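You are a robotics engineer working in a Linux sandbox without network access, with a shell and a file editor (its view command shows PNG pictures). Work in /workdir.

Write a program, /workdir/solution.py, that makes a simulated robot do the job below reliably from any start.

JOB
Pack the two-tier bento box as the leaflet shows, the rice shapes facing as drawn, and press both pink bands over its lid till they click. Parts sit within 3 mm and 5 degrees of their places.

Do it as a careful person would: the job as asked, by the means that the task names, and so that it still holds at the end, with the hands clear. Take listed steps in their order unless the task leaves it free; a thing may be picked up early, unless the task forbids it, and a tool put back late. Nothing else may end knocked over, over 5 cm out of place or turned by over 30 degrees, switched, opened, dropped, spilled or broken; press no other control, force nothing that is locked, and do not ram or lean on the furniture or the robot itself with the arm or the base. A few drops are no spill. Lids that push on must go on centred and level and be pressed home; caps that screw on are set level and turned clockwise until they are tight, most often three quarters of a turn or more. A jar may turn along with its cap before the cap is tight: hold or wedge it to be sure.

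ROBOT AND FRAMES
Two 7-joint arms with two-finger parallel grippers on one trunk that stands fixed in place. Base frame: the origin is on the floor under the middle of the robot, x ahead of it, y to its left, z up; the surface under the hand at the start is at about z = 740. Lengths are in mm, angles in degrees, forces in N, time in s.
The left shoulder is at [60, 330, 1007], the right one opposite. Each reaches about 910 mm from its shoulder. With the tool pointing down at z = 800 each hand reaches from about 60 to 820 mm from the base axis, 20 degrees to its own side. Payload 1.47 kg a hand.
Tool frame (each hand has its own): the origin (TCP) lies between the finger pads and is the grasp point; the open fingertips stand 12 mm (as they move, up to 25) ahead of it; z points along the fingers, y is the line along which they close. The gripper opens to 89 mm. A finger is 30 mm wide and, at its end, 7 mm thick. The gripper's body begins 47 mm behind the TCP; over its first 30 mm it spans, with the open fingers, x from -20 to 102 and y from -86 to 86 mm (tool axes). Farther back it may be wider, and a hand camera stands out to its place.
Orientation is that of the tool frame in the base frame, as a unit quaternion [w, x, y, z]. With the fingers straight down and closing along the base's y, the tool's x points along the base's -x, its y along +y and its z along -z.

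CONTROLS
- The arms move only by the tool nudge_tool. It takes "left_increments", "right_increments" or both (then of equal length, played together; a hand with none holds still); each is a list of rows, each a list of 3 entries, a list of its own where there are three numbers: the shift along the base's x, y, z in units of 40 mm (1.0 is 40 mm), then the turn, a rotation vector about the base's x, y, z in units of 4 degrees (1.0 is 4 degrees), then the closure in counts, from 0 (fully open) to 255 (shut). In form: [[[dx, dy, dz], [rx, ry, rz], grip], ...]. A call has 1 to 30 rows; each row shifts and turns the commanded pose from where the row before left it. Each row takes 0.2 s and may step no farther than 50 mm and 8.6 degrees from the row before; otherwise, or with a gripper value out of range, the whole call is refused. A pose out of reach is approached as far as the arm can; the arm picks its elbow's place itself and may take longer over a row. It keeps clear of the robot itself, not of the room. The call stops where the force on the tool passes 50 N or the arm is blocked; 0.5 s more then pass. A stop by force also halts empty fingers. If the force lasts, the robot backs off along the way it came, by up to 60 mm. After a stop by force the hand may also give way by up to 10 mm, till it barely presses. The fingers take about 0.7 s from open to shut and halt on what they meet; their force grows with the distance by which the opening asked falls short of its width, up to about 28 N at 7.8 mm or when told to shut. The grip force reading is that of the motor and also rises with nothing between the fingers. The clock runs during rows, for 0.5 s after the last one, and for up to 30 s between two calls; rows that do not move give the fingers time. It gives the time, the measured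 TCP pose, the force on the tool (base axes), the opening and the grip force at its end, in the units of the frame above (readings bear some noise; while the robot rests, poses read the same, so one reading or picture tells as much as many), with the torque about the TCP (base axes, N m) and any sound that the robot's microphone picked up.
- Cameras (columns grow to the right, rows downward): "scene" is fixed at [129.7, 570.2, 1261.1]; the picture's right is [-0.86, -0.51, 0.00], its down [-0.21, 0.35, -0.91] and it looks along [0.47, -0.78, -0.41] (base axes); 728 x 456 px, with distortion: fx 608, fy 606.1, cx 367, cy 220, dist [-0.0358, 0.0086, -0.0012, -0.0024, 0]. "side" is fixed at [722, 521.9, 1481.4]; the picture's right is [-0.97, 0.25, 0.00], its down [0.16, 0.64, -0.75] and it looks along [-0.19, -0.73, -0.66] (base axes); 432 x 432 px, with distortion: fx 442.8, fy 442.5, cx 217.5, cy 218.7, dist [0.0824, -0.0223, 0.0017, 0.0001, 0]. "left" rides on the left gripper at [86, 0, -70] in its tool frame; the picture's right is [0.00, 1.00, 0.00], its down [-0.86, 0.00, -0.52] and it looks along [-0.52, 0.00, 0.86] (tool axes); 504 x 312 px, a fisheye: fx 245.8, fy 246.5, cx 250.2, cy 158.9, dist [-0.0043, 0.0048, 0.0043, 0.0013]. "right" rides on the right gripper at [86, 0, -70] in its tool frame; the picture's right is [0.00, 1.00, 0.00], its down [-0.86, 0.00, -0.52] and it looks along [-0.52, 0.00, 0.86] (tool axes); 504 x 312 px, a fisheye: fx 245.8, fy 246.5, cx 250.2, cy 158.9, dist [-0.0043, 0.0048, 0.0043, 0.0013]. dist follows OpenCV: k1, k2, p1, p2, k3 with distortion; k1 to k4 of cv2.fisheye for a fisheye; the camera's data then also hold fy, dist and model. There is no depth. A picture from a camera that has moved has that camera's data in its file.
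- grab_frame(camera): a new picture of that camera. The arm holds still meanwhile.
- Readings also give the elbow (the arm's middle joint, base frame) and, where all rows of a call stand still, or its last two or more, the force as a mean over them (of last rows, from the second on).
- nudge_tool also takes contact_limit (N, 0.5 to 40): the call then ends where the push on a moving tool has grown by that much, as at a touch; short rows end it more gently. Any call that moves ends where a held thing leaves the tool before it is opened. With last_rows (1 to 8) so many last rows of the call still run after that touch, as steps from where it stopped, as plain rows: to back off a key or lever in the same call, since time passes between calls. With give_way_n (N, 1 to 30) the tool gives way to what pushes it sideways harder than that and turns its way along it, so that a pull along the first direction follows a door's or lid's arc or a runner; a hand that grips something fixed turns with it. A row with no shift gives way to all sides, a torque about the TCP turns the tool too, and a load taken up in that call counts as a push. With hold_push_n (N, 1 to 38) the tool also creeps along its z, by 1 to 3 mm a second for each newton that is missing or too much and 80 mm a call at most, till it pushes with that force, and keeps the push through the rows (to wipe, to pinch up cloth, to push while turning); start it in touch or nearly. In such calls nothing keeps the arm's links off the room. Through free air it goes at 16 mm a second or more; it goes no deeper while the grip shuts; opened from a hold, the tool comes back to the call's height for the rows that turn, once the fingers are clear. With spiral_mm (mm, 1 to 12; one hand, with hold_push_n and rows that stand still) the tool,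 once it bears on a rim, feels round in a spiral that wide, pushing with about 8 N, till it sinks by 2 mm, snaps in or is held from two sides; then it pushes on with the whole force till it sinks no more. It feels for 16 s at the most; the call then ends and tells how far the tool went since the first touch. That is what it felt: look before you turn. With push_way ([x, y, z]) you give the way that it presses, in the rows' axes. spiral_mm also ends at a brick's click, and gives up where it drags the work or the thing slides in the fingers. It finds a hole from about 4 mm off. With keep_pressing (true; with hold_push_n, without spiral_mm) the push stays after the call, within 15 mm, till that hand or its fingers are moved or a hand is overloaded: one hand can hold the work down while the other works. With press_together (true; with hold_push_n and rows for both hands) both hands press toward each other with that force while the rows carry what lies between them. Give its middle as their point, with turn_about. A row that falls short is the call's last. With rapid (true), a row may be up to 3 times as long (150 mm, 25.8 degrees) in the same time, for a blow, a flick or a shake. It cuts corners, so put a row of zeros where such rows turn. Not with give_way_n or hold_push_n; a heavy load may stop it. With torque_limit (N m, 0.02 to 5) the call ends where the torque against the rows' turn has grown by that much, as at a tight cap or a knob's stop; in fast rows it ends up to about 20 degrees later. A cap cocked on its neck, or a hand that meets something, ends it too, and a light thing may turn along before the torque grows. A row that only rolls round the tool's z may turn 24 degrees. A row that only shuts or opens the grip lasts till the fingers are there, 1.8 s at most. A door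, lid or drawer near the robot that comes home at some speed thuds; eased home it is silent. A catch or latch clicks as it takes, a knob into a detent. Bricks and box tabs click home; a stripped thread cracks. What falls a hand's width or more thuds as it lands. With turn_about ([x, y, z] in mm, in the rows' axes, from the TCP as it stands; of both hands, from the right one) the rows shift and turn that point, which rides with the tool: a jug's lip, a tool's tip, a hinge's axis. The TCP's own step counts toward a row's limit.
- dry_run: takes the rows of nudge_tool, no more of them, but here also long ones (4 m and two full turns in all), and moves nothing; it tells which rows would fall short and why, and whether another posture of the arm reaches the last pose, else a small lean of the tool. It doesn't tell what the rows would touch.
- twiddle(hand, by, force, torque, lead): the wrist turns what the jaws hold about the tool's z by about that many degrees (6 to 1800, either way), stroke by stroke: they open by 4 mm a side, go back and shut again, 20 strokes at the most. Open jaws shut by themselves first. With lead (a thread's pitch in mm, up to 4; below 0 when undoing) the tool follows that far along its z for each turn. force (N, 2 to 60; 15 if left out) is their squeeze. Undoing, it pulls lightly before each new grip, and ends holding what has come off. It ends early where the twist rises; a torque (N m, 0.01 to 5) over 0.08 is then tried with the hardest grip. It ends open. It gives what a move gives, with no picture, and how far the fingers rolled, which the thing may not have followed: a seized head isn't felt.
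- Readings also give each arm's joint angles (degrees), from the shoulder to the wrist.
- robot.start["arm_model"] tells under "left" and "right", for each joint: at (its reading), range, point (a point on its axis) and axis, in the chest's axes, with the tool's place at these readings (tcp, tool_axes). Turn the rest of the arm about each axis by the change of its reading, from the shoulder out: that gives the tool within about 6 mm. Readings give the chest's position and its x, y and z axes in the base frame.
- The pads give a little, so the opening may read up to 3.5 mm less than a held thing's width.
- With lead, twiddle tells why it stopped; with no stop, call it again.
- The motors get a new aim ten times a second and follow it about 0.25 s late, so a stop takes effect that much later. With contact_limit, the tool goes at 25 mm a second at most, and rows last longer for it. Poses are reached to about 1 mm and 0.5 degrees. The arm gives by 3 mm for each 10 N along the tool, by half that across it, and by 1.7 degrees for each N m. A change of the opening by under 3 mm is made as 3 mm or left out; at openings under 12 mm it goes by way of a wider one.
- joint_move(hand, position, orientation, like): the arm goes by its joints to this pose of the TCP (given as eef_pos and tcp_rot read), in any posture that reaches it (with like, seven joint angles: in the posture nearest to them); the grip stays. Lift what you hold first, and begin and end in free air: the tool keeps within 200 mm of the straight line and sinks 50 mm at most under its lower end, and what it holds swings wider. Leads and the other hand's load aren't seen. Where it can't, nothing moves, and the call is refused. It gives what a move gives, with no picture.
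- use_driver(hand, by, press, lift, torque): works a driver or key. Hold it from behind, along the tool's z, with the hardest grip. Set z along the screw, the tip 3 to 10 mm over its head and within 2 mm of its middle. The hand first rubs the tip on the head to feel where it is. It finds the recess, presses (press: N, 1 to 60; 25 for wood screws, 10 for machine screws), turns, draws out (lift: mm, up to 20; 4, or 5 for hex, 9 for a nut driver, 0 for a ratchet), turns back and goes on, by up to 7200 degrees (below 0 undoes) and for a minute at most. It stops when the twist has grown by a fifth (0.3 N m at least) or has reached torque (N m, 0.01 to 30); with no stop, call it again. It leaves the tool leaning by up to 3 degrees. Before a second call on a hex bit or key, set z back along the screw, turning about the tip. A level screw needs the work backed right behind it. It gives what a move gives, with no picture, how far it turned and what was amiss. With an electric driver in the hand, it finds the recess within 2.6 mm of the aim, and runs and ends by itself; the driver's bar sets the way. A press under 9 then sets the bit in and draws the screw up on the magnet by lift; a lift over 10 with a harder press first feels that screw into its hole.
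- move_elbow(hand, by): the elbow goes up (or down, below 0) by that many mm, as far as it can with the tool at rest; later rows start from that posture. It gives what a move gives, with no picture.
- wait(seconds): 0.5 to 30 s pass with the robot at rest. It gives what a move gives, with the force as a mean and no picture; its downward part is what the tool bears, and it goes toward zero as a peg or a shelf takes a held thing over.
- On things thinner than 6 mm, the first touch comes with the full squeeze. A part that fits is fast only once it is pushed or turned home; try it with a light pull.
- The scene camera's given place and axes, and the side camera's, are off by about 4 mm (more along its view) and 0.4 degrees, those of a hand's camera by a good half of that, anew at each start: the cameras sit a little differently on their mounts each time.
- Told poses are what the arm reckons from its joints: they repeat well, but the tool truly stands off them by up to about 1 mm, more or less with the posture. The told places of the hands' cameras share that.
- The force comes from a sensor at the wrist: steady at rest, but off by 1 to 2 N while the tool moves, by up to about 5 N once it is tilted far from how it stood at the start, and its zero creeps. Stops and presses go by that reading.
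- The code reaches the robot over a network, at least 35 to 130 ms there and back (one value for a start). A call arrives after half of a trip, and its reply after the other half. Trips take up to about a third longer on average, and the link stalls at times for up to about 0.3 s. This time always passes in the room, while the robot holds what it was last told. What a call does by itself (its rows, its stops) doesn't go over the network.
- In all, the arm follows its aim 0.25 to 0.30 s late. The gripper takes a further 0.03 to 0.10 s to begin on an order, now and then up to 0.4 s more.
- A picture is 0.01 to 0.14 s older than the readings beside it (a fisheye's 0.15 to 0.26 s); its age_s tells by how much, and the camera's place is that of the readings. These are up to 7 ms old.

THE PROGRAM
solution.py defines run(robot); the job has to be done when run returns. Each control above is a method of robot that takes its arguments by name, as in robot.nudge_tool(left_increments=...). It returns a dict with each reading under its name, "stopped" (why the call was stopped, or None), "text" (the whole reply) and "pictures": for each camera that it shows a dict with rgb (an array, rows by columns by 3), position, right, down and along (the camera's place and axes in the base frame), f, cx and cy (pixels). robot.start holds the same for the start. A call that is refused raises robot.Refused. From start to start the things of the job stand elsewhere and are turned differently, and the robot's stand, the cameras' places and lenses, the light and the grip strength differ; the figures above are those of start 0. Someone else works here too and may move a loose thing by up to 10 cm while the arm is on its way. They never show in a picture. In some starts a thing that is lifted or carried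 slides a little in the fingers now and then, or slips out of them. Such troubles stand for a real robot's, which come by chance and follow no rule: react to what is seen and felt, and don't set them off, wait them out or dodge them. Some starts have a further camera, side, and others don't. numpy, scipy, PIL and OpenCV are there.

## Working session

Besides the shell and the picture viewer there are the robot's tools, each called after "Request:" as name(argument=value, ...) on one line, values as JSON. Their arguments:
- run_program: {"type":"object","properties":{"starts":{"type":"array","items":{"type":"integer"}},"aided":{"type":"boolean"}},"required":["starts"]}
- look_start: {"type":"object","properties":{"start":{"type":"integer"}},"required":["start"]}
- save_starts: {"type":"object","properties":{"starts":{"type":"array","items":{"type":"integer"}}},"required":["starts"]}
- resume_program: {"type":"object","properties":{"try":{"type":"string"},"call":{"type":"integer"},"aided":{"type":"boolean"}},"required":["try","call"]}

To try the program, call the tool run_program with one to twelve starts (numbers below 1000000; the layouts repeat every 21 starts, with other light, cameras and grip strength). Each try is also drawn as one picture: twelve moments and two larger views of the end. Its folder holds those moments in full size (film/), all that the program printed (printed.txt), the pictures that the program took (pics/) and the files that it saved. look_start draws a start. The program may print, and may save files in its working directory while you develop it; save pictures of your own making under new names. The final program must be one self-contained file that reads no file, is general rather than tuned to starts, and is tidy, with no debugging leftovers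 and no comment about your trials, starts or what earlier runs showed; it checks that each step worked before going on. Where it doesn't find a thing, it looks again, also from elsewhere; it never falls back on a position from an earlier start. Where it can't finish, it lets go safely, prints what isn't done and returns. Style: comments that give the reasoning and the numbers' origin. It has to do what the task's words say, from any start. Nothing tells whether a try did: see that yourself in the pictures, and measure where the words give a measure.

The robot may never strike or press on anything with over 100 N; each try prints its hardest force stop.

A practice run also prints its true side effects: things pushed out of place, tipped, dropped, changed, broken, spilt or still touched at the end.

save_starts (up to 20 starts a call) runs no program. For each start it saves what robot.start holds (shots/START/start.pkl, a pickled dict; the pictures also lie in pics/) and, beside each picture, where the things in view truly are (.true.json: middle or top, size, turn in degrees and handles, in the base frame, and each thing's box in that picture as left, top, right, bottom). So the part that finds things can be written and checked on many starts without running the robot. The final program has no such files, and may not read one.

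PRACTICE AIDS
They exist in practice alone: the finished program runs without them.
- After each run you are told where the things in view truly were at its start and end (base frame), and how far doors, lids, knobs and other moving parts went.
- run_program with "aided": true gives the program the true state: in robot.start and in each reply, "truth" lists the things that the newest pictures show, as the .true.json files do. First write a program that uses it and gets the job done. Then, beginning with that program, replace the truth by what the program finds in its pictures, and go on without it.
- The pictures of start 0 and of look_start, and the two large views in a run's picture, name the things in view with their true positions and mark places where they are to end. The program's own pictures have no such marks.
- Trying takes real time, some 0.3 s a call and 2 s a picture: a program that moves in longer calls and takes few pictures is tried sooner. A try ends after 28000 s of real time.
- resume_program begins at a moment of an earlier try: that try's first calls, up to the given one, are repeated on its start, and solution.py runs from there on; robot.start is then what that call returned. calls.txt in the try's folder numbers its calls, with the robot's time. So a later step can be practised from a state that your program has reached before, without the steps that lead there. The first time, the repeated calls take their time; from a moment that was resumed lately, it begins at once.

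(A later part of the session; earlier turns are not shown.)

```bash
cd /workdir && cat src/d_world.py
```

```text
# ------------------------------------------------------------------------------ finding things

CELL = 2.0
# In this order, so that what is large and plain is known before what could be mistaken for it.
KIT = (['tray'], ['box', 'tier'], ['lid'], ['band'] * 2, ['divider'] * 4, ['roll'] * 2, ['pot'], ['heart'] * 2,
       ['triangle', 'fish cake'], ['cup'] * 2, ['tomato'], ['meatball'])


def cells(x_range, y_range):
    return np.stack(np.meshgrid(np.arange(*x_range, CELL), np.arange(*y_range, CELL), indexing='ij'), -1)


def section(grid, heights, pictures, image_of, known=()):
    """The mean of what the pictures show at a layer of points, and its weight. Inside a part all
    pictures agree on its colour. Pixels that show known things are left out."""
    points = np.dstack([grid, np.broadcast_to(heights, grid.shape[:2])]).astype(np.float32)
    total = weight = np.zeros(grid.shape[:2])
    for picture in pictures:
        mask = picture.clear.copy()
        for thing in known:
            floor = thing.kind in ('box', 'tier', 'tray')
            for piece in thing.shape.solids[floor:5]:
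                picture.paint(mask, carry(thing.pose, piece), 0, 2)
        pixels = picture.pixels(points)
        steep = sample(mask, pixels) * unit(points - picture.eye)[..., 2] ** 2
        total, weight = total + steep * sample(image_of(picture), pixels), weight + steep
    return total / (weight + 1e-6), ramp(weight, 0, 1)


def stencils(shape, yaw):
    """A shape's section from above, and a ring round it."""
    size = int(shape.radius / CELL) + 8
    inside = np.zeros((2 * size + 1, 2 * size + 1), np.uint8)
    for colour, piece in shape.looks:
        if colour == shape.looks[0][0] and piece[:, 2].max() >= shape.section:
            corners = (carry(turn(z=yaw), piece)[:, 1::-1] / CELL + size) * 16
            cv2.fillConvexPoly(inside, cv2.convexHull(np.round(corners).astype(np.int32)), 1, shift=4)
    away = ndimage.distance_transform_edt(1 - inside) * CELL
    return inside.astype(np.float32), ((away > 4) & (away < 13)).astype(np.float32)


def spots(shape, grid, share, weight, count):
    """The best places and turns for a shape in a section: (contrast, x, y, yaw)."""
    yaws = np.arange(0, shape.repeat or 1, min(30, 400 / shape.radius))
    both, contrasts = np.dstack([share * weight, weight]).astype(np.float32), []
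    for yaw in yaws:
        inside, ring = (cv2.filter2D(both, -1, s / s.sum(), borderType=cv2.BORDER_CONSTANT)
                        for s in stencils(shape, yaw))
        contrasts.append(inside[..., 0] / (.7 * inside[..., 1] + .3) - ring[..., 0] / (ring[..., 1] + .05))
    contrast = np.max(contrasts, 0)
    i, j = np.nonzero((contrast >= ndimage.maximum_filter(contrast, 11)) & (contrast > .04))
    return [(contrast[i[k], j[k]], *grid[i[k], j[k]], yaws[np.argmax([c[i[k], j[k]] for c in contrasts])])
            for k in np.argsort(-contrast[i, j])[:count]]


def step_in(profile, width):
    """The index at which a profile rises most."""
    return np.argmax(np.convolve(np.pad(profile, width, 'edge'), np.repeat([1, -1], width), 'valid'))


def warmth(picture):
    """Wood is much redder than it is blue, wall and paper are not."""
    return ramp(np.log((picture.rgb[..., 0] + 8) / (picture.rgb[..., 2] + 8)), .05, .35).astype(np.float32)


def nearest(pictures, point, count):
    pictures = [picture for picture in pictures if picture.shows(point)]
    return sorted(pictures, key=lambda picture: np.linalg.norm(picture.eye - point))[:count]


class World:
    def __init__(self):
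        # Until the table has been surveyed, the hands keep well over it and well off the wall.
        self.wall, self.floor, self.left = -460.0, TABLE + 140, -np.inf
        self.things = [Thing('leaflets', shift(850, -600, TABLE))]

    def of(self, *kinds):
        return [thing for thing in self.things if thing.kind in kinds]

    @contextmanager
    def without(self, things):
        everything, self.things = self.things, [thing for thing in self.things if thing not in things]
        try:
            yield
        finally:
            self.things = everything

    def area(self):
        return (240, 990), (self.wall, 330)

    def mark_left(self):
        """Wherever parts of the kit stand, the hands have to go."""
        self.left = max([self.left] + [thing.skin[2][1] + 12 for thing in self.things[1:]])

    def between(self, point):
        """The things that might hide a point, without the one that it lies in."""
        return [thing for thing in self.things if 20 < np.linalg.norm(thing.middle - point) < 200]

    def ground(self, xy, without=None):
        """The height of what a thing would stand on there."""
        xy = np.asarray(xy, float)[..., :2]
        height = np.full(xy.shape[:-1], TABLE)
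        for thing in self.of('tray', 'rack', 'box', 'tier'):
            if thing is not without:
                floor = thing.shape.bounds[0, 1]
                inside = (np.abs((xy - thing.pose[:2, 3]) @ thing.pose[:2, :2]) < floor[:2]).all(-1)
                height = np.where(inside, np.maximum(height, thing.pose[2, 3] + floor[2]), height)
        return height

    def room_gap(self, points):
        """How far points stay from the table, the wall and its window sill, the leaflets' plane
        and the robot's trunk."""
        x, y, z = np.moveaxis(points, -1, 0)
        sill = np.maximum.reduce([x - 520, y - self.wall - 62, np.abs(z - 1015) - 20])
        front, right = self.things[0].pose[:2, 3]
        leaflets = np.maximum.reduce([.866 * (front - x) + .5 * (z - TABLE), right - y, z - 1005])
        trunk = np.hypot(np.maximum(x - 20, 0), np.maximum(np.abs(y) - 150, 0)) - 90
        # The nearest of the other people's things have a low foot, and their handle in its middle.
        foreign = np.maximum(self.left + 14 * (z > TABLE + 30) - y, z - TABLE - 115)
        return np.minimum.reduce([z - self.floor, y - self.wall, sill, leaflets, foreign,
                                  np.where(z < 1150, trunk, np.inf)])

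    def gap(self, pose, boxes, ignore, limit):
        """How far boxes at a pose stay from the room and the things, up to a limit."""
        corners = carry(pose, box_corners(boxes))
        gap = min(limit, self.room_gap(corners).min())
        low, high = corners.min(1) - limit, corners.max(1) + limit
        for thing in self.things:
            points, first, last = thing.skin
            near = ((low < last) & (high > first)).all(1)
            if thing not in ignore and near.any():
                points = points[((points > low[near].min(0)) & (points < high[near].max(0))).all(1)]
                points = carry(inverse(pose), points)[:, None]
                outside = np.maximum(boxes[near, 0] - points, points - boxes[near, 1])
                gaps = np.linalg.norm(np.maximum(outside, 0), axis=2) + np.minimum(outside.max(2), 0)
                gap = gaps.min(initial=gap)
        return gap

    def find_wall(self, pictures):
        """The wall on the right stands 17 mm behind the edge of the wood."""
        grid = cells((330, 800), (-720, -380))
        wood, weight = section(grid, TABLE, pictures, warmth)
        wood = (wood * weight).sum(0) / (weight.sum(0) + 1)
        self.wall = grid[0, step_in(np.maximum.accumulate(wood), 6), 1] - CELL / 2 - 17

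    def find_leaflets(self, pictures):
        grid = cells((800, 980), (self.wall + 37, self.wall + 577))
        paper, _ = section(grid, TABLE + 3, pictures, lambda picture: np.log(picture.rgb[..., 2] + 8))
        front = step_in(np.median(paper[:, 100:], 1), 3)
        right = step_in(np.median(paper[front:front + 5], 0), 20)
        self.things[0].pose = shift(*grid[front, right] - CELL, TABLE)

    def find_left(self, pictures):
        """Left of the kit stand other people's things, gaily coloured and up to 110 mm high."""
        grid = cells((450, 830), (self.left, self.left + 200))
        gay, weight = section(grid, TABLE + 8, pictures, lambda picture: np.maximum.reduce(
            [picture.share(colour) for colour in ('green', 'yellow', 'pink', 'blue')]), self.things)
        self.left = grid[0, (ndimage.uniform_filter(gay * weight, 5) > .5).any(0).argmax(), 1]

    def add_rack(self, pictures):
        """The dividers stand in a row in a rack, 8 mm over the table."""
        dividers = self.of('divider')
        middle = np.mean([divider.pose[:2, 3] for divider in dividers], 0)
        self.things.append(Thing('rack', shift(*middle, TABLE) @ turn(z=yaw_of(dividers[0].pose))))
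        for divider in dividers:
            divider.pose = self.explain(divider, pictures, *divider.pose[:2, 3], yaw_of(divider.pose)).pose

    def clear_places(self, thing, near, rotation):
        """Three places on the table with room round them for a thing: (x, y, cost)."""
        grid = np.mgrid[300:741:20, self.wall + 140:self.left - 90:20].reshape(2, -1).T
        others = cKDTree(np.vstack([other.skin[0][::5, :2] for other in self.things if other is not thing]))
        outline = carry(rotation, thing.shape.skin[::len(thing.shape.skin) // 60])[:, :2]
        room = others.query(grid[:, None] + outline, distance_upper_bound=100)[0].min(1)
        # Fingers need 65 mm round a part; a band is so tall that it would meet the knuckles too.
        wanted = 95 if thing.kind == 'band' else 65
        cost, places = np.maximum(wanted - room, 0) / 8 + np.linalg.norm(grid - near, axis=1) / 80, []
        for _ in range(3):
            places.append((*grid[cost.argmin()], cost.min()))
            cost[np.linalg.norm(grid - places[-1][:2], axis=1) < 70] = np.inf
        return places

    def set_down(self, thing, pose):
        """The pose raised or lowered until the thing rests on the ground; by the tray's edge
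        that may be either of two heights."""
        low = carry(pose, thing.shape.corners)[:, 2].min()
        around = carry(pose, thing.shape.middle)[:2] + [(0, 0), (6, 0), (-6, 0), (0, 6), (0, -6)]
        return [shift(z=height - low) @ pose for height in np.unique(self.ground(around, thing))]

    def refine(self, thing, start, pictures, anchor=None, reaches=(6, 4, 2.5, 2, 2)):
        """Fits a thing from a start. Food may lean on an edge, so it is tried with a free tilt
        too, but a small tilt is put down to the fit."""
        if thing.kind not in FOOD or thing.kind in BALLS or tilt_of(start) > 50:
            return fit(thing, start, pictures, self.things, STANDING, reaches, anchor)
        free = fit(thing, start, pictures, self.things, FREE, reaches, anchor)
        upright = shift(*carry(free.pose, thing.shape.middle)) @ turn(z=yaw_of(free.pose))
        standing = max((fit(thing, pose, pictures, self.things, STANDING, reaches[1:], anchor)
                        for pose in self.set_down(thing, upright @ shift(*-thing.shape.middle))),
                       key=lambda result: result.merit)
        return free if 8 < tilt_of(free.pose) < 45 and free.merit > 1.05 * standing.merit else standing

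    def explain(self, thing, pictures, x, y, yaw):
        """The best fit for a thing at a spot, standing or fallen over."""
        shape = thing.shape
        standing = [turn(z=yaw + more) for more in range(0, shape.repeat * (thing.kind in FOOD) or 1, 40)]
        lying = [turn(z=way) @ side for way in range(0, 360, 30) for side in shape.sides]
        pictures = nearest(pictures, np.array([x, y, TABLE + shape.section]), 8)

        def best(turns, count):
            rough = [fit(thing, start, pictures[:3], self.things, ROUGH, (9, 6, 3, 2)) for t in turns
                     for start in self.set_down(thing, shift(x, y) @ t @ shift(*-shape.middle))]
            return sorted(rough, key=lambda result: -result.merit)[:count]

        return max((self.refine(thing, start, pictures) for rough in best(standing, 3) + best(lying, 1)
                    for start in self.set_down(thing, rough.pose)),
                   key=lambda result: result.merit * (1 if tilt_of(result.pose) < 50 else .9))

    def search(self, kinds, pictures, area):
        """Things of these kinds that are not known yet, in an area (x and y ranges). Kinds that
        share a colour are searched for together, and the best sharing out of the spots wins."""
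        grid, options = cells(*area), {}
        for kind in dict.fromkeys(kinds):
            shape, options[kind] = SHAPES[kind], [None]
            heights = shape.section + (self.ground(grid) if kind in FOOD else TABLE)
            share, weight = section(grid, heights, pictures, lambda p: p.share(shape.looks[0][0]), self.things)
            places = spots(shape, grid, share, weight, len(kinds) + 3)
            for contrast, x, y, yaw in places:
                if contrast > .45 * places[0][0]:
                    thing = Thing(kind, shift(x, y, TABLE))
                    best = self.explain(thing, pictures, x, y, yaw)
                    # Other people's things on the left include some that look much like food.
                    thing.pose, thing.score = best.pose, best.merit * (.4 if kind in FOOD and y > self.left else 1)
                    thing.contrast = contrast
                    options[kind] += [thing] * int(thing.score > .04)
        self.debug = options
        choices = ([thing for thing in choice if thing] for choice in itertools.product(*map(options.get, kinds)))
        return max((choice for choice in choices
                    if all(np.linalg.norm(a.middle - b.middle) > 22 for a, b in itertools.combinations(choice, 2))),
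                   key=lambda choice: sum(thing.score for thing in choice))

    def search_again(self, thing, pictures, within):
        """The likeliest sighting of a thing that is no longer where it was, or None."""
        area = [(max(low, at - within), min(high, at + within)) for (low, high), at in zip(self.area(), thing.middle)]
        with self.without([thing]):
            return next(iter(self.search([thing.kind], pictures, area)), None)
```

```bash
cd /workdir && cat src/e_arm.py src/f_grasps.py
```

```text
# ----------------------------------------------------------------------------------------- arms
# Links and joint ranges as robot.start['arm_model'] gives them. The left arm counts every other
# joint the other way round. The ranges keep 10 degrees in hand for corrections.

SHOULDER = {'left': np.array([60., 330, 1007]), 'right': np.array([60., -330, 1007])}
SENSE = {'left': np.array([-1., 1, -1, 1, -1, 1, -1]), 'right': np.ones(7)}
UPPER_ARM, FOREARM, WRIST = np.array([52.5, 0, 293]), np.array([-77.5, 0, 342.5]), np.array([-76, 0, 246.8])
LOWEST = np.array([-165, -106, -165, 7, -165, -85, -165])
HIGHEST = np.array([165, 108, 165, 171, 165, 168, 165])
HALF_TURN = np.diag([-1., -1, 1])
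# Balls of these radii cover the forearm and, with these centres in the tool frame, the hand.
RADII = np.array([80, 80, 80, 72, 66, 66, 70, 85, 70])
HAND_BALLS = np.array([(0, 0, -170), (30, 0, -90), (0, 0, -30)])
# A resting hand is out of the other's way and clear of everything.
REST = {'left': shift(320, 380, 1000) @ turn(z=270) @ DOWN, 'right': shift(320, -300, 1000) @ turn(z=270) @ DOWN}


def round_z(angles):
    c, s, o = np.cos(angles), np.sin(angles), np.zeros_like(angles)
    return np.stack([c, -s, o, s, c, o, o, o, o + 1], -1).reshape(-1, 3, 3)


def round_y(angles):
    c, s, o = np.cos(angles), np.sin(angles), np.zeros_like(angles)
    return np.stack([c, o, s, o, o + 1, o, -s, o, c], -1).reshape(-1, 3, 3)


def forward(side, joints):
    """For rows of joint angles: the tool's poses, and the centres of balls that cover the arm."""
    q = np.radians(np.atleast_2d(joints) * SENSE[side]).T
    upper = round_z(q[0]) @ round_y(q[1]) @ round_z(q[2])
    fore = upper @ round_y(q[3])
    flange = fore @ round_z(q[4]) @ round_y(q[5])
    elbow = SHOULDER[side] + upper @ UPPER_ARM
    wrist = elbow + fore @ FOREARM
    tools = np.tile(np.eye(4), (len(wrist), 1, 1))
    tools[:, :3, :3], tools[:, :3, 3] = flange @ round_z(q[6]) @ HALF_TURN, wrist + flange @ WRIST
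    balls = [elbow + (wrist - elbow) * k for k in np.linspace(0, 1, 6)]
    return tools, np.stack(balls + [tools[:, :3] @ (*centre, 1) for centre in HAND_BALLS], 1)


def postures(side, tool):
    """Joint angles that reach a pose, and how awkward each set is. With the last joint chosen,
    the wrist's place is known and the other six follow in closed form."""
    q7 = np.radians(np.tile(np.arange(-165, 165.1, 1.5), 2))
    flange = tool[:3, :3] @ HALF_TURN @ round_z(-q7)
    reach = tool[:3, 3] - flange @ WRIST - SHOULDER[side]
    a, b = np.linalg.norm(UPPER_ARM), np.linalg.norm(FOREARM)
    bend = ((reach ** 2).sum(1) - a * a - b * b) / (2 * a * b)
    q4 = np.arctan2(*UPPER_ARM[::2]) - np.arctan2(*FOREARM[::2]) + np.arccos(np.clip(bend, -1, 1))
    in_fore, in_flange = round_y(-q4) @ UPPER_ARM + FOREARM, np.einsum('nji,nj->ni', flange, reach)
    pitch = in_fore[:, 2] / np.hypot(in_flange[:, 0], in_flange[:, 2])
    q6 = np.arctan2(-in_flange[:, 0], in_flange[:, 2])
    q6 += np.repeat([1, -1], len(q7) // 2) * np.arccos(np.clip(pitch, -1, 1))
    rolled = flange @ round_y(-q6)
    across = np.einsum('nji,nj->ni', rolled, reach) * np.sign(in_fore[:, :1])
    q5 = np.arctan2(-across[:, 1], across[:, 0])
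    upper = rolled @ round_z(-q5) @ round_y(-q4)
    ahead = np.where((upper[:, :2, 2] * reach[:, :2]).sum(1) >= 0, 1, -1)
    q1, q3 = np.arctan2(*(ahead * upper[:, 1::-1, 2].T)), np.arctan2(ahead * upper[:, 2, 1], -ahead * upper[:, 2, 0])
    joints = np.degrees([q1, ahead * np.arccos(np.clip(upper[:, 2, 2], -1, 1)), q3, q4, q5, q6, q7]).T
    joints[:, 5] = wrap(joints[:, 5] - 45) + 45
    spare = np.minimum(joints - LOWEST, HIGHEST - joints).min(1)
    # Left to itself the arm carries its elbow high over the line from shoulder to wrist. A
    # nearly straight arm is soft and slow to follow.
    elbow = upper @ UPPER_ARM
    level = unit(np.cross(reach, UP))
    aside, over = np.abs((elbow * level).sum(1)), (elbow * unit(np.cross(level, reach))).sum(1)
    awkward = (aside + .5 * (298 - elbow[:, 2]) + 4 * np.maximum(20 - spare, 0) + 1500 * np.maximum(bend - .8, 0))
    good = (np.abs(bend) < .97) & (np.abs(pitch) < 1.0005) & (spare >= 0) & (over > .6 * aside)
    return joints[good] * SENSE[side], awkward[good] / 100


# Counts of the gripper and the openings that they give.
COUNTS = ((252, 0), (230, 7.9), (200, 18.7), (170, 30), (150, 36.7), (130, 43.9), (100, 54), (50, 72), (0, 88.8))
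OPEN = 88.8
# Free travel keeps this far from everything.
MARGIN = 14.0


class Hand:
    def __init__(self, side, robot, world):
        self.side, self.robot, self.world = side, robot, world
        self.other = None
        self.read(robot.start)
        # The pose and the grip that the arm was last told.
        self.aim, self.grip = self.tool, 0
        self.mount, self.white = MOUNT, np.ones(3)
        # The thing in the jaws, and its pose in the tool frame.
        self.load = self.held = None
        self.lens = robot.start['pictures'][side]
        self.settle()

    def read(self, reply):
        w, *xyz = reply[f'{self.side}_tcp_rot']
        self.tool = shift(*reply[f'{self.side}_eef_pos'])
        self.tool[:3, :3] = Rotation.from_quat([*xyz, w]).as_matrix()
        self.joints = np.array(reply[f'{self.side}_joint angles'], float)
        self.opening, self.squeeze = reply[f'{self.side}_grip_width'], reply[f'{self.side}_grasp_force']
        self.force = np.array(reply[f'{self.side}_wrist_force'], float)

    def call(self, control, **arguments):
        try:
            reply = getattr(self.robot, control)(**arguments)
        except self.robot.Refused as refusal:
            raise Setback(f'{control} was refused: {refusal}') from refusal
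        self.read(reply)
        self.other.read(reply)
        if self.load:
            self.load.pose = self.tool @ self.held
        return reply

    def nudge(self, way=np.zeros(3), spin=np.zeros(3), rows=1, **options):
        row = [(way / 40).tolist(), (spin / 4).tolist(), self.grip]
        return self.call('nudge_tool', **{f'{self.side}_increments': [row] * rows}, **options)

    def open(self, width):
        counts, widths = zip(*COUNTS)
        grip = round(np.interp(width, widths, counts)) if width else 255
        if grip != self.grip:
            self.grip = grip
            self.nudge()

    def move(self, goal, step=25.0, **options):
        """Goes straight to a pose in rows of so many mm. Returns why it stopped short, if it did.
        Rows add up on the pose last told, so that is what they are reckoned from."""
        start, way, spin = self.aim, (goal - self.aim)[:3, 3], rotation_between(self.aim, goal)
        rows = int(max(np.linalg.norm(way) / step, np.linalg.norm(spin) / 5)) + 1
        self.aim = goal
        for done in range(0, rows, 30):
            stopped = self.nudge(way / rows, spin / rows, min(30, rows - done), **options)['stopped']
            if stopped:
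                part = (self.tool - start)[:3, 3] @ way / max(way @ way, 1e-9)
                self.aim = about(start[:3, 3], turn(*spin * np.clip(part, 0, 1))) @ start
                self.aim = shift(*way * part) @ self.aim if 'commanded pose' in stopped else self.tool
                return stopped
        return None

    def go(self, goal, step=25.0, **options):
        """A straight move that has to arrive."""
        stopped = self.move(goal, step, **options)
        if stopped or distance(self.tool, goal) > 6:
            raise Setback(f'the {self.side} hand did not get there ({stopped})')

    def frame(self):
        """A picture is up to 0.26 s older than its readings, so the arm rests first."""
        self.call('wait', seconds=.5)
        frame = self.robot.grab_frame(camera=self.side)['pictures'][self.side]
        return dict(frame, tool=self.tool, opening=self.opening)

    def look(self):
        return Picture(self.frame(), self.mount, self.white)

    def grasp(self, thing, jaws, held):
        self.open(jaws.grip)
        if abs(self.opening - jaws.width) > 4.5:
            raise Setback(f'the jaws missed the {thing.kind}')
        # The pads centre the thing and turn it square to them; along them it stays where it stood.
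        x, _, z = carry(inverse(self.tool), thing.middle) - carry(held, thing.shape.middle)
        self.load, self.held = thing, shift(x, 0, z) @ held

    def settle(self):
        """Notes where the arm stands, for the other one to keep clear of."""
        self.idle = forward(self.side, self.joints)[1][0]

    def park(self):
        if distance(self.tool, REST[self.side]) > 5:
            self.travel(REST[self.side])
            self.settle()

    def arm_gap(self, balls):
        """For each row of balls, how far the forearm stays from the room, and all from the other arm."""
        apart = np.linalg.norm(balls[:, :, None] - self.other.idle, axis=-1) - RADII - RADII[:, None] - 10
        return np.minimum((self.world.room_gap(balls) - RADII)[:, :6].min(1), apart.min((1, 2)))

    def gap(self, tool, opening=None, ignore=None, limit=MARGIN):
        """How far the hand, with what it holds, stays from everything at a pose."""
        boxes = hand_boxes(round(self.opening if opening is None else opening, 1))
        gap = self.world.gap(tool, boxes, (ignore, self.load), limit)
        if self.load and ignore is not self.load:
            gap = min(gap, self.world.gap(tool @ self.held, self.load.shape.bounds, (self.load,), limit))
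        return gap

    def posture(self, tool, like=None):
        """The best joint angles for a pose and their cost, or None. If angles to be like are
        given, that counts for more than ease."""
        joints, cost = postures(self.side, tool)
        if len(joints):
            change = np.abs(joints - (self.joints if like is None else like)).max(1)
            cost = cost + change / (300 if like is None else 60)
            gaps = self.arm_gap(forward(self.side, joints)[1])
            cost = np.where(gaps > 5, cost + np.maximum(30 - gaps, 0) / 30, np.inf)
            if cost.min() < np.inf:
                return joints[cost.argmin()], cost.min()
        return None

    def way_is_clear(self, start, end, margin, slack):
        """Checks a straight way between two postures. slack: (place, gap) pairs of the journey's
        ends, which may lie closer to things than the margin."""
        rough = forward(self.side, np.linspace(start, end, 9))[0]
        swept = np.abs(np.diff(rough[:, :3] @ (110, 80, 0, 1), axis=0)).sum() + np.abs(end - start).max()
        tools, balls = forward(self.side, np.linspace(start, end, int(swept / 16) + 3))
        # An arm that starts too near to something may leave, but not come nearer.
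        gaps = self.arm_gap(balls)
        if gaps.min() < min(gaps[0] - 3, 0):
            return False
        for tool in tools:
            need = min([margin] + [gap - 1.5 + .15 * np.linalg.norm(tool[:2, 3] - place) for place, gap in slack])
            if self.gap(tool) < need - .01:
                return False
        return True

    def route(self, goal, margin=MARGIN):
        """Postures that lead to a pose, or None. joint_move heeds no obstacle, so each leg is checked
        here; legs are only checked once they are part of the shortest way that is left."""
        last = self.posture(goal)
        if last is None:
            return None
        nodes = [self.joints, last[0]]
        for tool, like in ((self.tool, self.joints), (goal, last[0])):
            # Ways out: up, back, off the wall, and to the open air where the wrist can turn over.
            level, aloft = turn(z=yaw_of(tool @ DOWN)) @ DOWN, np.array([450, SHOULDER[self.side][1] * .4, 1020])
            ways = (0, 0, 60), -90 * tool[:3, 2], (-30, 30, 150), (0, 90, 70), aloft - tool[:3, 3]
            vias = [shift(*way) @ tool for way in ways]
            vias += [shift(*tool[:2, 3] * .85, 1000) @ level, shift(*aloft) @ level]
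            nodes += [found[0] for found in (self.posture(via, like) for via in vias) if found]
        nodes = np.array(nodes)
        slack = [(tool[:2, 3], self.gap(tool)) for tool in (self.tool, goal)]
        cost = (np.abs(nodes[:, None] - nodes) * (1, 1, 1, 1, .6, .6, .4)).max(2) + 15
        clear = set()
        while True:
            before = dijkstra(cost, indices=0, return_predecessors=True)[1]
            if before[1] < 0:
                return None
            path = [1]
            while path[0]:
                path.insert(0, before[path[0]])
            for leg in zip(path, path[1:]):
                if leg not in clear and not self.way_is_clear(*nodes[list(leg)], margin, slack):
                    cost[leg] = np.inf
                    break
                clear.add(leg)
            else:
                return list(nodes[path])

    def travel(self, goal):
        path = self.route(goal) or self.route(goal, MARGIN / 3)
        if not path:
            raise Setback(f'the {self.side} arm has no free way')
        self.follow(path, goal)

    def follow(self, path, goal):
        """Goes by the joints, in pieces so short that the arm can take no other way."""
        for start, end in zip(path, path[1:]):
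            pieces = int((np.abs(end - start) / (45, 45, 45, 45, 60, 60, 150)).max()) + 1
            for joints in np.linspace(start, end, pieces + 1)[1:]:
                self.aim = goal if np.array_equal(joints, path[-1]) else forward(self.side, joints)[0][0]
                x, y, z, w = Rotation.from_matrix(self.aim[:3, :3]).as_quat().tolist()
                try:
                    stopped = self.call('joint_move', hand=self.side, position=self.aim[:3, 3].tolist(),
                                        orientation=[w, x, y, z], like=joints.tolist())['stopped']
                    if stopped:
                        raise Setback(f'the {self.side} arm stopped on its way ({stopped})')
                except Setback:
                    self.aim = self.tool
                    raise


# --------------------------------------------------------------------------------------- grasps

# Openings: on the way in, where the pads touch, as asked for to hold, and to let go. Hard parts
# get the full grip. Food gives by 1 to 2 N a millimetre and dents from 7 N on, so it is squeezed
# by 2 to 3 mm.
Jaws = namedtuple('Jaws', 'wide width grip loose')
# pose: the tool in the thing's frame. packs: whether the thing can be put in its place with it.
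Grasp = namedtuple('Grasp', 'pose jaws cost packs')
# The hand stands this far off before it takes a thing and after it has let go.
HOVER = 55.0


def grasps(tip, ways, jaws, leans, packs=True, eases=((0, 0),), cost=0.0):
    """Grasps with the fingertips at a point of the thing. Way 0 closes along its y. The hand may
    lean about the closing line, a lean over 0 raising the camera. An ease moves the tips aside
    and up."""
    return [Grasp(shift(*tip) @ turn(z=way) @ shift(z=up) @ turn(y=lean) @ DOWN @ shift(aside, 0, -tip_ahead(jaws.width)),
                  jaws, cost + (lean / 30) ** 2 + abs(aside) / 7 + up / 4, packs)
            for way in ways for lean in leans for aside, up in eases]


def fetching(tip, ways, jaws, ups=(0, 4, 8), cost=0.0):
    """Grasps for getting a thing out of a tight or far place, onto the open table."""
    return grasps(tip, ways, jaws, (0, -15, 15, -24, 24, -33, 33, -45, 45, 57), False,
                  list(itertools.product((0, -6, 6), ups)), cost)


def round_grasps(kind, level, jaws, ups):
    """Fetching grasps for a round part: as it stands, with the tips at a level, and as it lies,
    with the tips 6 mm under its axis."""
    side, = SHAPES[kind].sides
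    lying = fetching(carry(side, (level + 4) * UP) - 6 * UP, (90, 270), jaws, (0, 2), cost=1)
    return fetching(level * UP, (0,), jaws, ups) + [grasp._replace(pose=inverse(side) @ grasp.pose) for grasp in lying]


def rice_grasps(kind):
    """A rice shape is packed with the pads at its front and back. Its sides are nowhere so
    slanted that the pads would slip, so it can be fetched any way round."""
    shape, result = SHAPES[kind], []
    for way in range(0, shape.repeat, 15):
        points = carry(turn(z=-way), shape.corners)
        low, high = points[:, 1].min(), points[:, 1].max()
        # Along the pads, the contacts are where the two outermost parts face each other.
        ends = [points[np.abs(points[:, 1] - end) < .3, 0].mean() for end in (low, high)]
        tip = carry(turn(z=way), np.array([np.mean(ends), (low + high) / 2, 10]))
        jaws = Jaws(*high - low + np.array([13, 0, -2.2, 6.4]))
        result += fetching(tip, (way,), jaws, cost=abs(ends[0] - ends[1]) / 15)
        if way == 0:
            result += grasps(tip, (0, 180), jaws, (0, -15, 15))
    return result


def wall_grasps(rim):
    """The box or the tier is pinched by the middle of a wall, 15 mm deep."""
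    jaws, leans = Jaws(22, 4, 0, 14), (0, -15, 15, -25, 25)
    return (grasps((0, 46, rim - 15), (0, 180), jaws, leans)
            + grasps((85, 0, rim - 15), (90, 270), jaws, leans, cost=.5))


def ball_grasps(chord, width):
    """Only when a ball is held above its middle do the fingers fit into the tier."""
    return (grasps((0, 0, 16.5), (0,), Jaws(38, width - 2, chord, 25.3), (0,))
            + fetching((0, 0, 8), (0,), Jaws(38, width, width - 2.5, 34), (0, 2)))


GRASPS = {
    'box': wall_grasps(45),
    'tier': wall_grasps(51),
    'lid': grasps((0, 0, 25), (90,), Jaws(66, 48, 0, 58), (0, -15, 15, -25, 25, -35, 35))
    + grasps((0, 0, 25), (0,), Jaws(32, 14, 0, 24), (0, -15, 15, -25, 25)),
    # The tips must not stand out under the band's 8 mm bar, or they would land on the lid.
    'band': grasps((0, 0, 95), (90,), Jaws(40, 22, 0, 28), (0,))
    + fetching((0, 0, 90), (90,), Jaws(40, 22, 0, 32), (0,)),
    'divider': grasps((0, 0, 22), (90,), Jaws(17, 4, 0, 12), (0, -15, 15, -25, 25), eases=((0, 0), (0, 3))),
    'heart': rice_grasps('heart'),
    'triangle': rice_grasps('triangle'),
    # There is no room for fingers beside a cup in the tier, so it is packed from within: the
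    # leaning fingers dip one corner in and spread.
    'cup': grasps((0, 0, 14), (0,), Jaws(14, 21.5, 24, 14), (40,), eases=((15, 0),), cost=-3)
    + round_grasps('cup', 11, Jaws(52, 40.4, 39, 47), (0, 3)),
    'roll': grasps((0, 0, 19.5), (0,), Jaws(47, 35.3, 33, 37.5), (0,))
    + round_grasps('roll', 11, Jaws(47, 35.3, 33, 42), (0, 4, 8)),
    'pot': grasps((0, 0, 21), (0,), Jaws(42, 29.4, 27.5, 32), (0,))
    + round_grasps('pot', 16, Jaws(42, 29.4, 27.5, 36), (0, 4)),
    'fish cake': grasps((0, 0, 13), (0,), Jaws(46, 33.8, 31, 36), (0,))
    + round_grasps('fish cake', 8, Jaws(46, 33.8, 31, 41), (0, 3, 6)),
    'tomato': ball_grasps(21, 25.8),
    'meatball': ball_grasps(21.6, 26.4),
}

# What the leaflet shows, in its order. Places are in the holder's frame: x along it to the
# right, y to the back. The tier's compartments are too narrow for the fingers' outer bosses, so
# some food is let go from a small drop, or tilted with its inner edge down and the hand leaning
# away from the wall.
Step = namedtuple('Step', 'kind holder place drop tilt', defaults=(1.0, 0))
STEPS = [
    Step('divider', 'box', (-28.3, 0, 4), 0), Step('divider', 'box', (28.3, 0, 4), 0),
    Step('heart', 'box', (-57, 0, 4)), Step('triangle', 'box', (0, 0, 4)), Step('heart', 'box', (57, 0, 4)),
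    Step('tier', 'box', (0, 0, 39), 0),
    Step('divider', 'tier', (-28.3, 0, 10), 0), Step('divider', 'tier', (28.3, 0, 10), 0),
    Step('cup', 'tier', (-57, 21.5, 10)), Step('cup', 'tier', (-57, -21.5, 10)),
    Step('meatball', 'tier', (-57, 21.5, 11.5), 3.5), Step('tomato', 'tier', (-57, -21.5, 11.5), 3.5),
    Step('roll', 'tier', (0, 21.5, 10), 7.5), Step('roll', 'tier', (0, -21.5, 10), 7.5),
    Step('fish cake', 'tier', (57, -21, 10), 1, 20), Step('pot', 'tier', (57, 21, 10), 3.5, 13),
    Step('lid', 'tier', (0, 0, 45), 0),
    Step('band', 'lid', (-55, 0, -74), 0), Step('band', 'lid', (55, 0, -74), 0),
]


def releases(step):
    """The poses, in the holder's frame, at which a step's part may be let go."""
    x, y, z = step.place
    shape = SHAPES[step.kind]
    inner_edge = (x, y - np.sign(y) * shape.radius, z)
    pose = shift(z=step.drop) @ about(inner_edge, turn(x=np.sign(y) * step.tilt)) @ shift(x, y, z)
    return [pose @ turn(z=yaw) for yaw in range(0, 360, shape.repeat or (180 if step.tilt else 90))]


def backed_off(tool, by):
    """The tool drawn back as steeply as it can without its pads touching what is between them."""
    return shift(*by * unit(UP - tool[:3, 1] * tool[2, 1])) @ tool


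def difficulty(hand, tool, opening, thing, tight):
    """What speaks against a hand coming in to a pose. The boxes round the hand are a little
    generous, so a gap of just under nothing may do, but under the tight one it costs much."""
    # A hand leaning by over 63 degrees has its wrist down among the parts.
    if tool[2, 2] > -.45:
        return np.inf
    gap = 8.0
    for by in (0, 12, 30, HOVER):
        gap = min(gap, hand.gap(backed_off(tool, by), opening, thing, gap))
        if gap < -.7:
            return np.inf
    hemmed = all(any(hand.gap(shift(*by * way) @ backed_off(tool, HOVER), opening, thing, 8) < 8 for by in (35, 70))
                 for way in (UP, -tool[:3, 2]))
    low = hand.posture(tool)
    high = low and hand.posture(backed_off(tool, HOVER), low[0])
    cost = (8 - gap) / 4 + 3 * max(tight - gap, 0) + 3 * hemmed + tilt_of(tool @ DOWN) / 40
    return low[1] + cost if high else np.inf


class Carry:
    """How a hand takes a thing and where it lets it go. held: the thing in the tool's frame.
    goal: the thing's pose on release. release: the same in its holder's frame, if it is packed."""

    def __init__(self, hand, thing, jaws, held, goal):
        self.hand, self.thing, self.jaws, self.held, self.goal = hand, thing, jaws, held, goal
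        self.release = None


def plan_carry(hands, thing, goals, packing):
    """The easiest Carry to one of the goals, or None. hands and goals come with a cost each. A
    grip that has failed on the thing before costs more."""
    best, lowest = None, np.inf
    usable = [grasp for grasp in GRASPS[thing.kind] if grasp.packs == packing or thing.kind in ('box', 'tier', 'lid')]
    for grasp, (hand, cost) in itertools.product(sorted(usable, key=lambda grasp: grasp.cost), hands):
        cost += grasp.cost
        if cost + 1 > lowest:
            continue
        helds = [inverse(symmetry @ grasp.pose) for symmetry in thing.shape.symmetries]
        takes = [difficulty(hand, thing.pose @ inverse(held), grasp.jaws.wide, thing, 2)
                 + 2 * sum(tried.hand is hand and np.allclose(tried.held, held) for tried in thing.tried)
                 for held in helds]
        cost, held = cost + min(takes), helds[np.argmin(takes)]
        for goal, extra in goals:
            if cost + extra < lowest:
                tool = goal @ grasp.pose
                total = cost + extra + difficulty(hand, tool, grasp.jaws.loose, thing, 0 if packing else 2)
                if total < lowest:
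                    best, lowest = Carry(hand, thing, grasp.jaws, held, tool @ held), total
    return best
```

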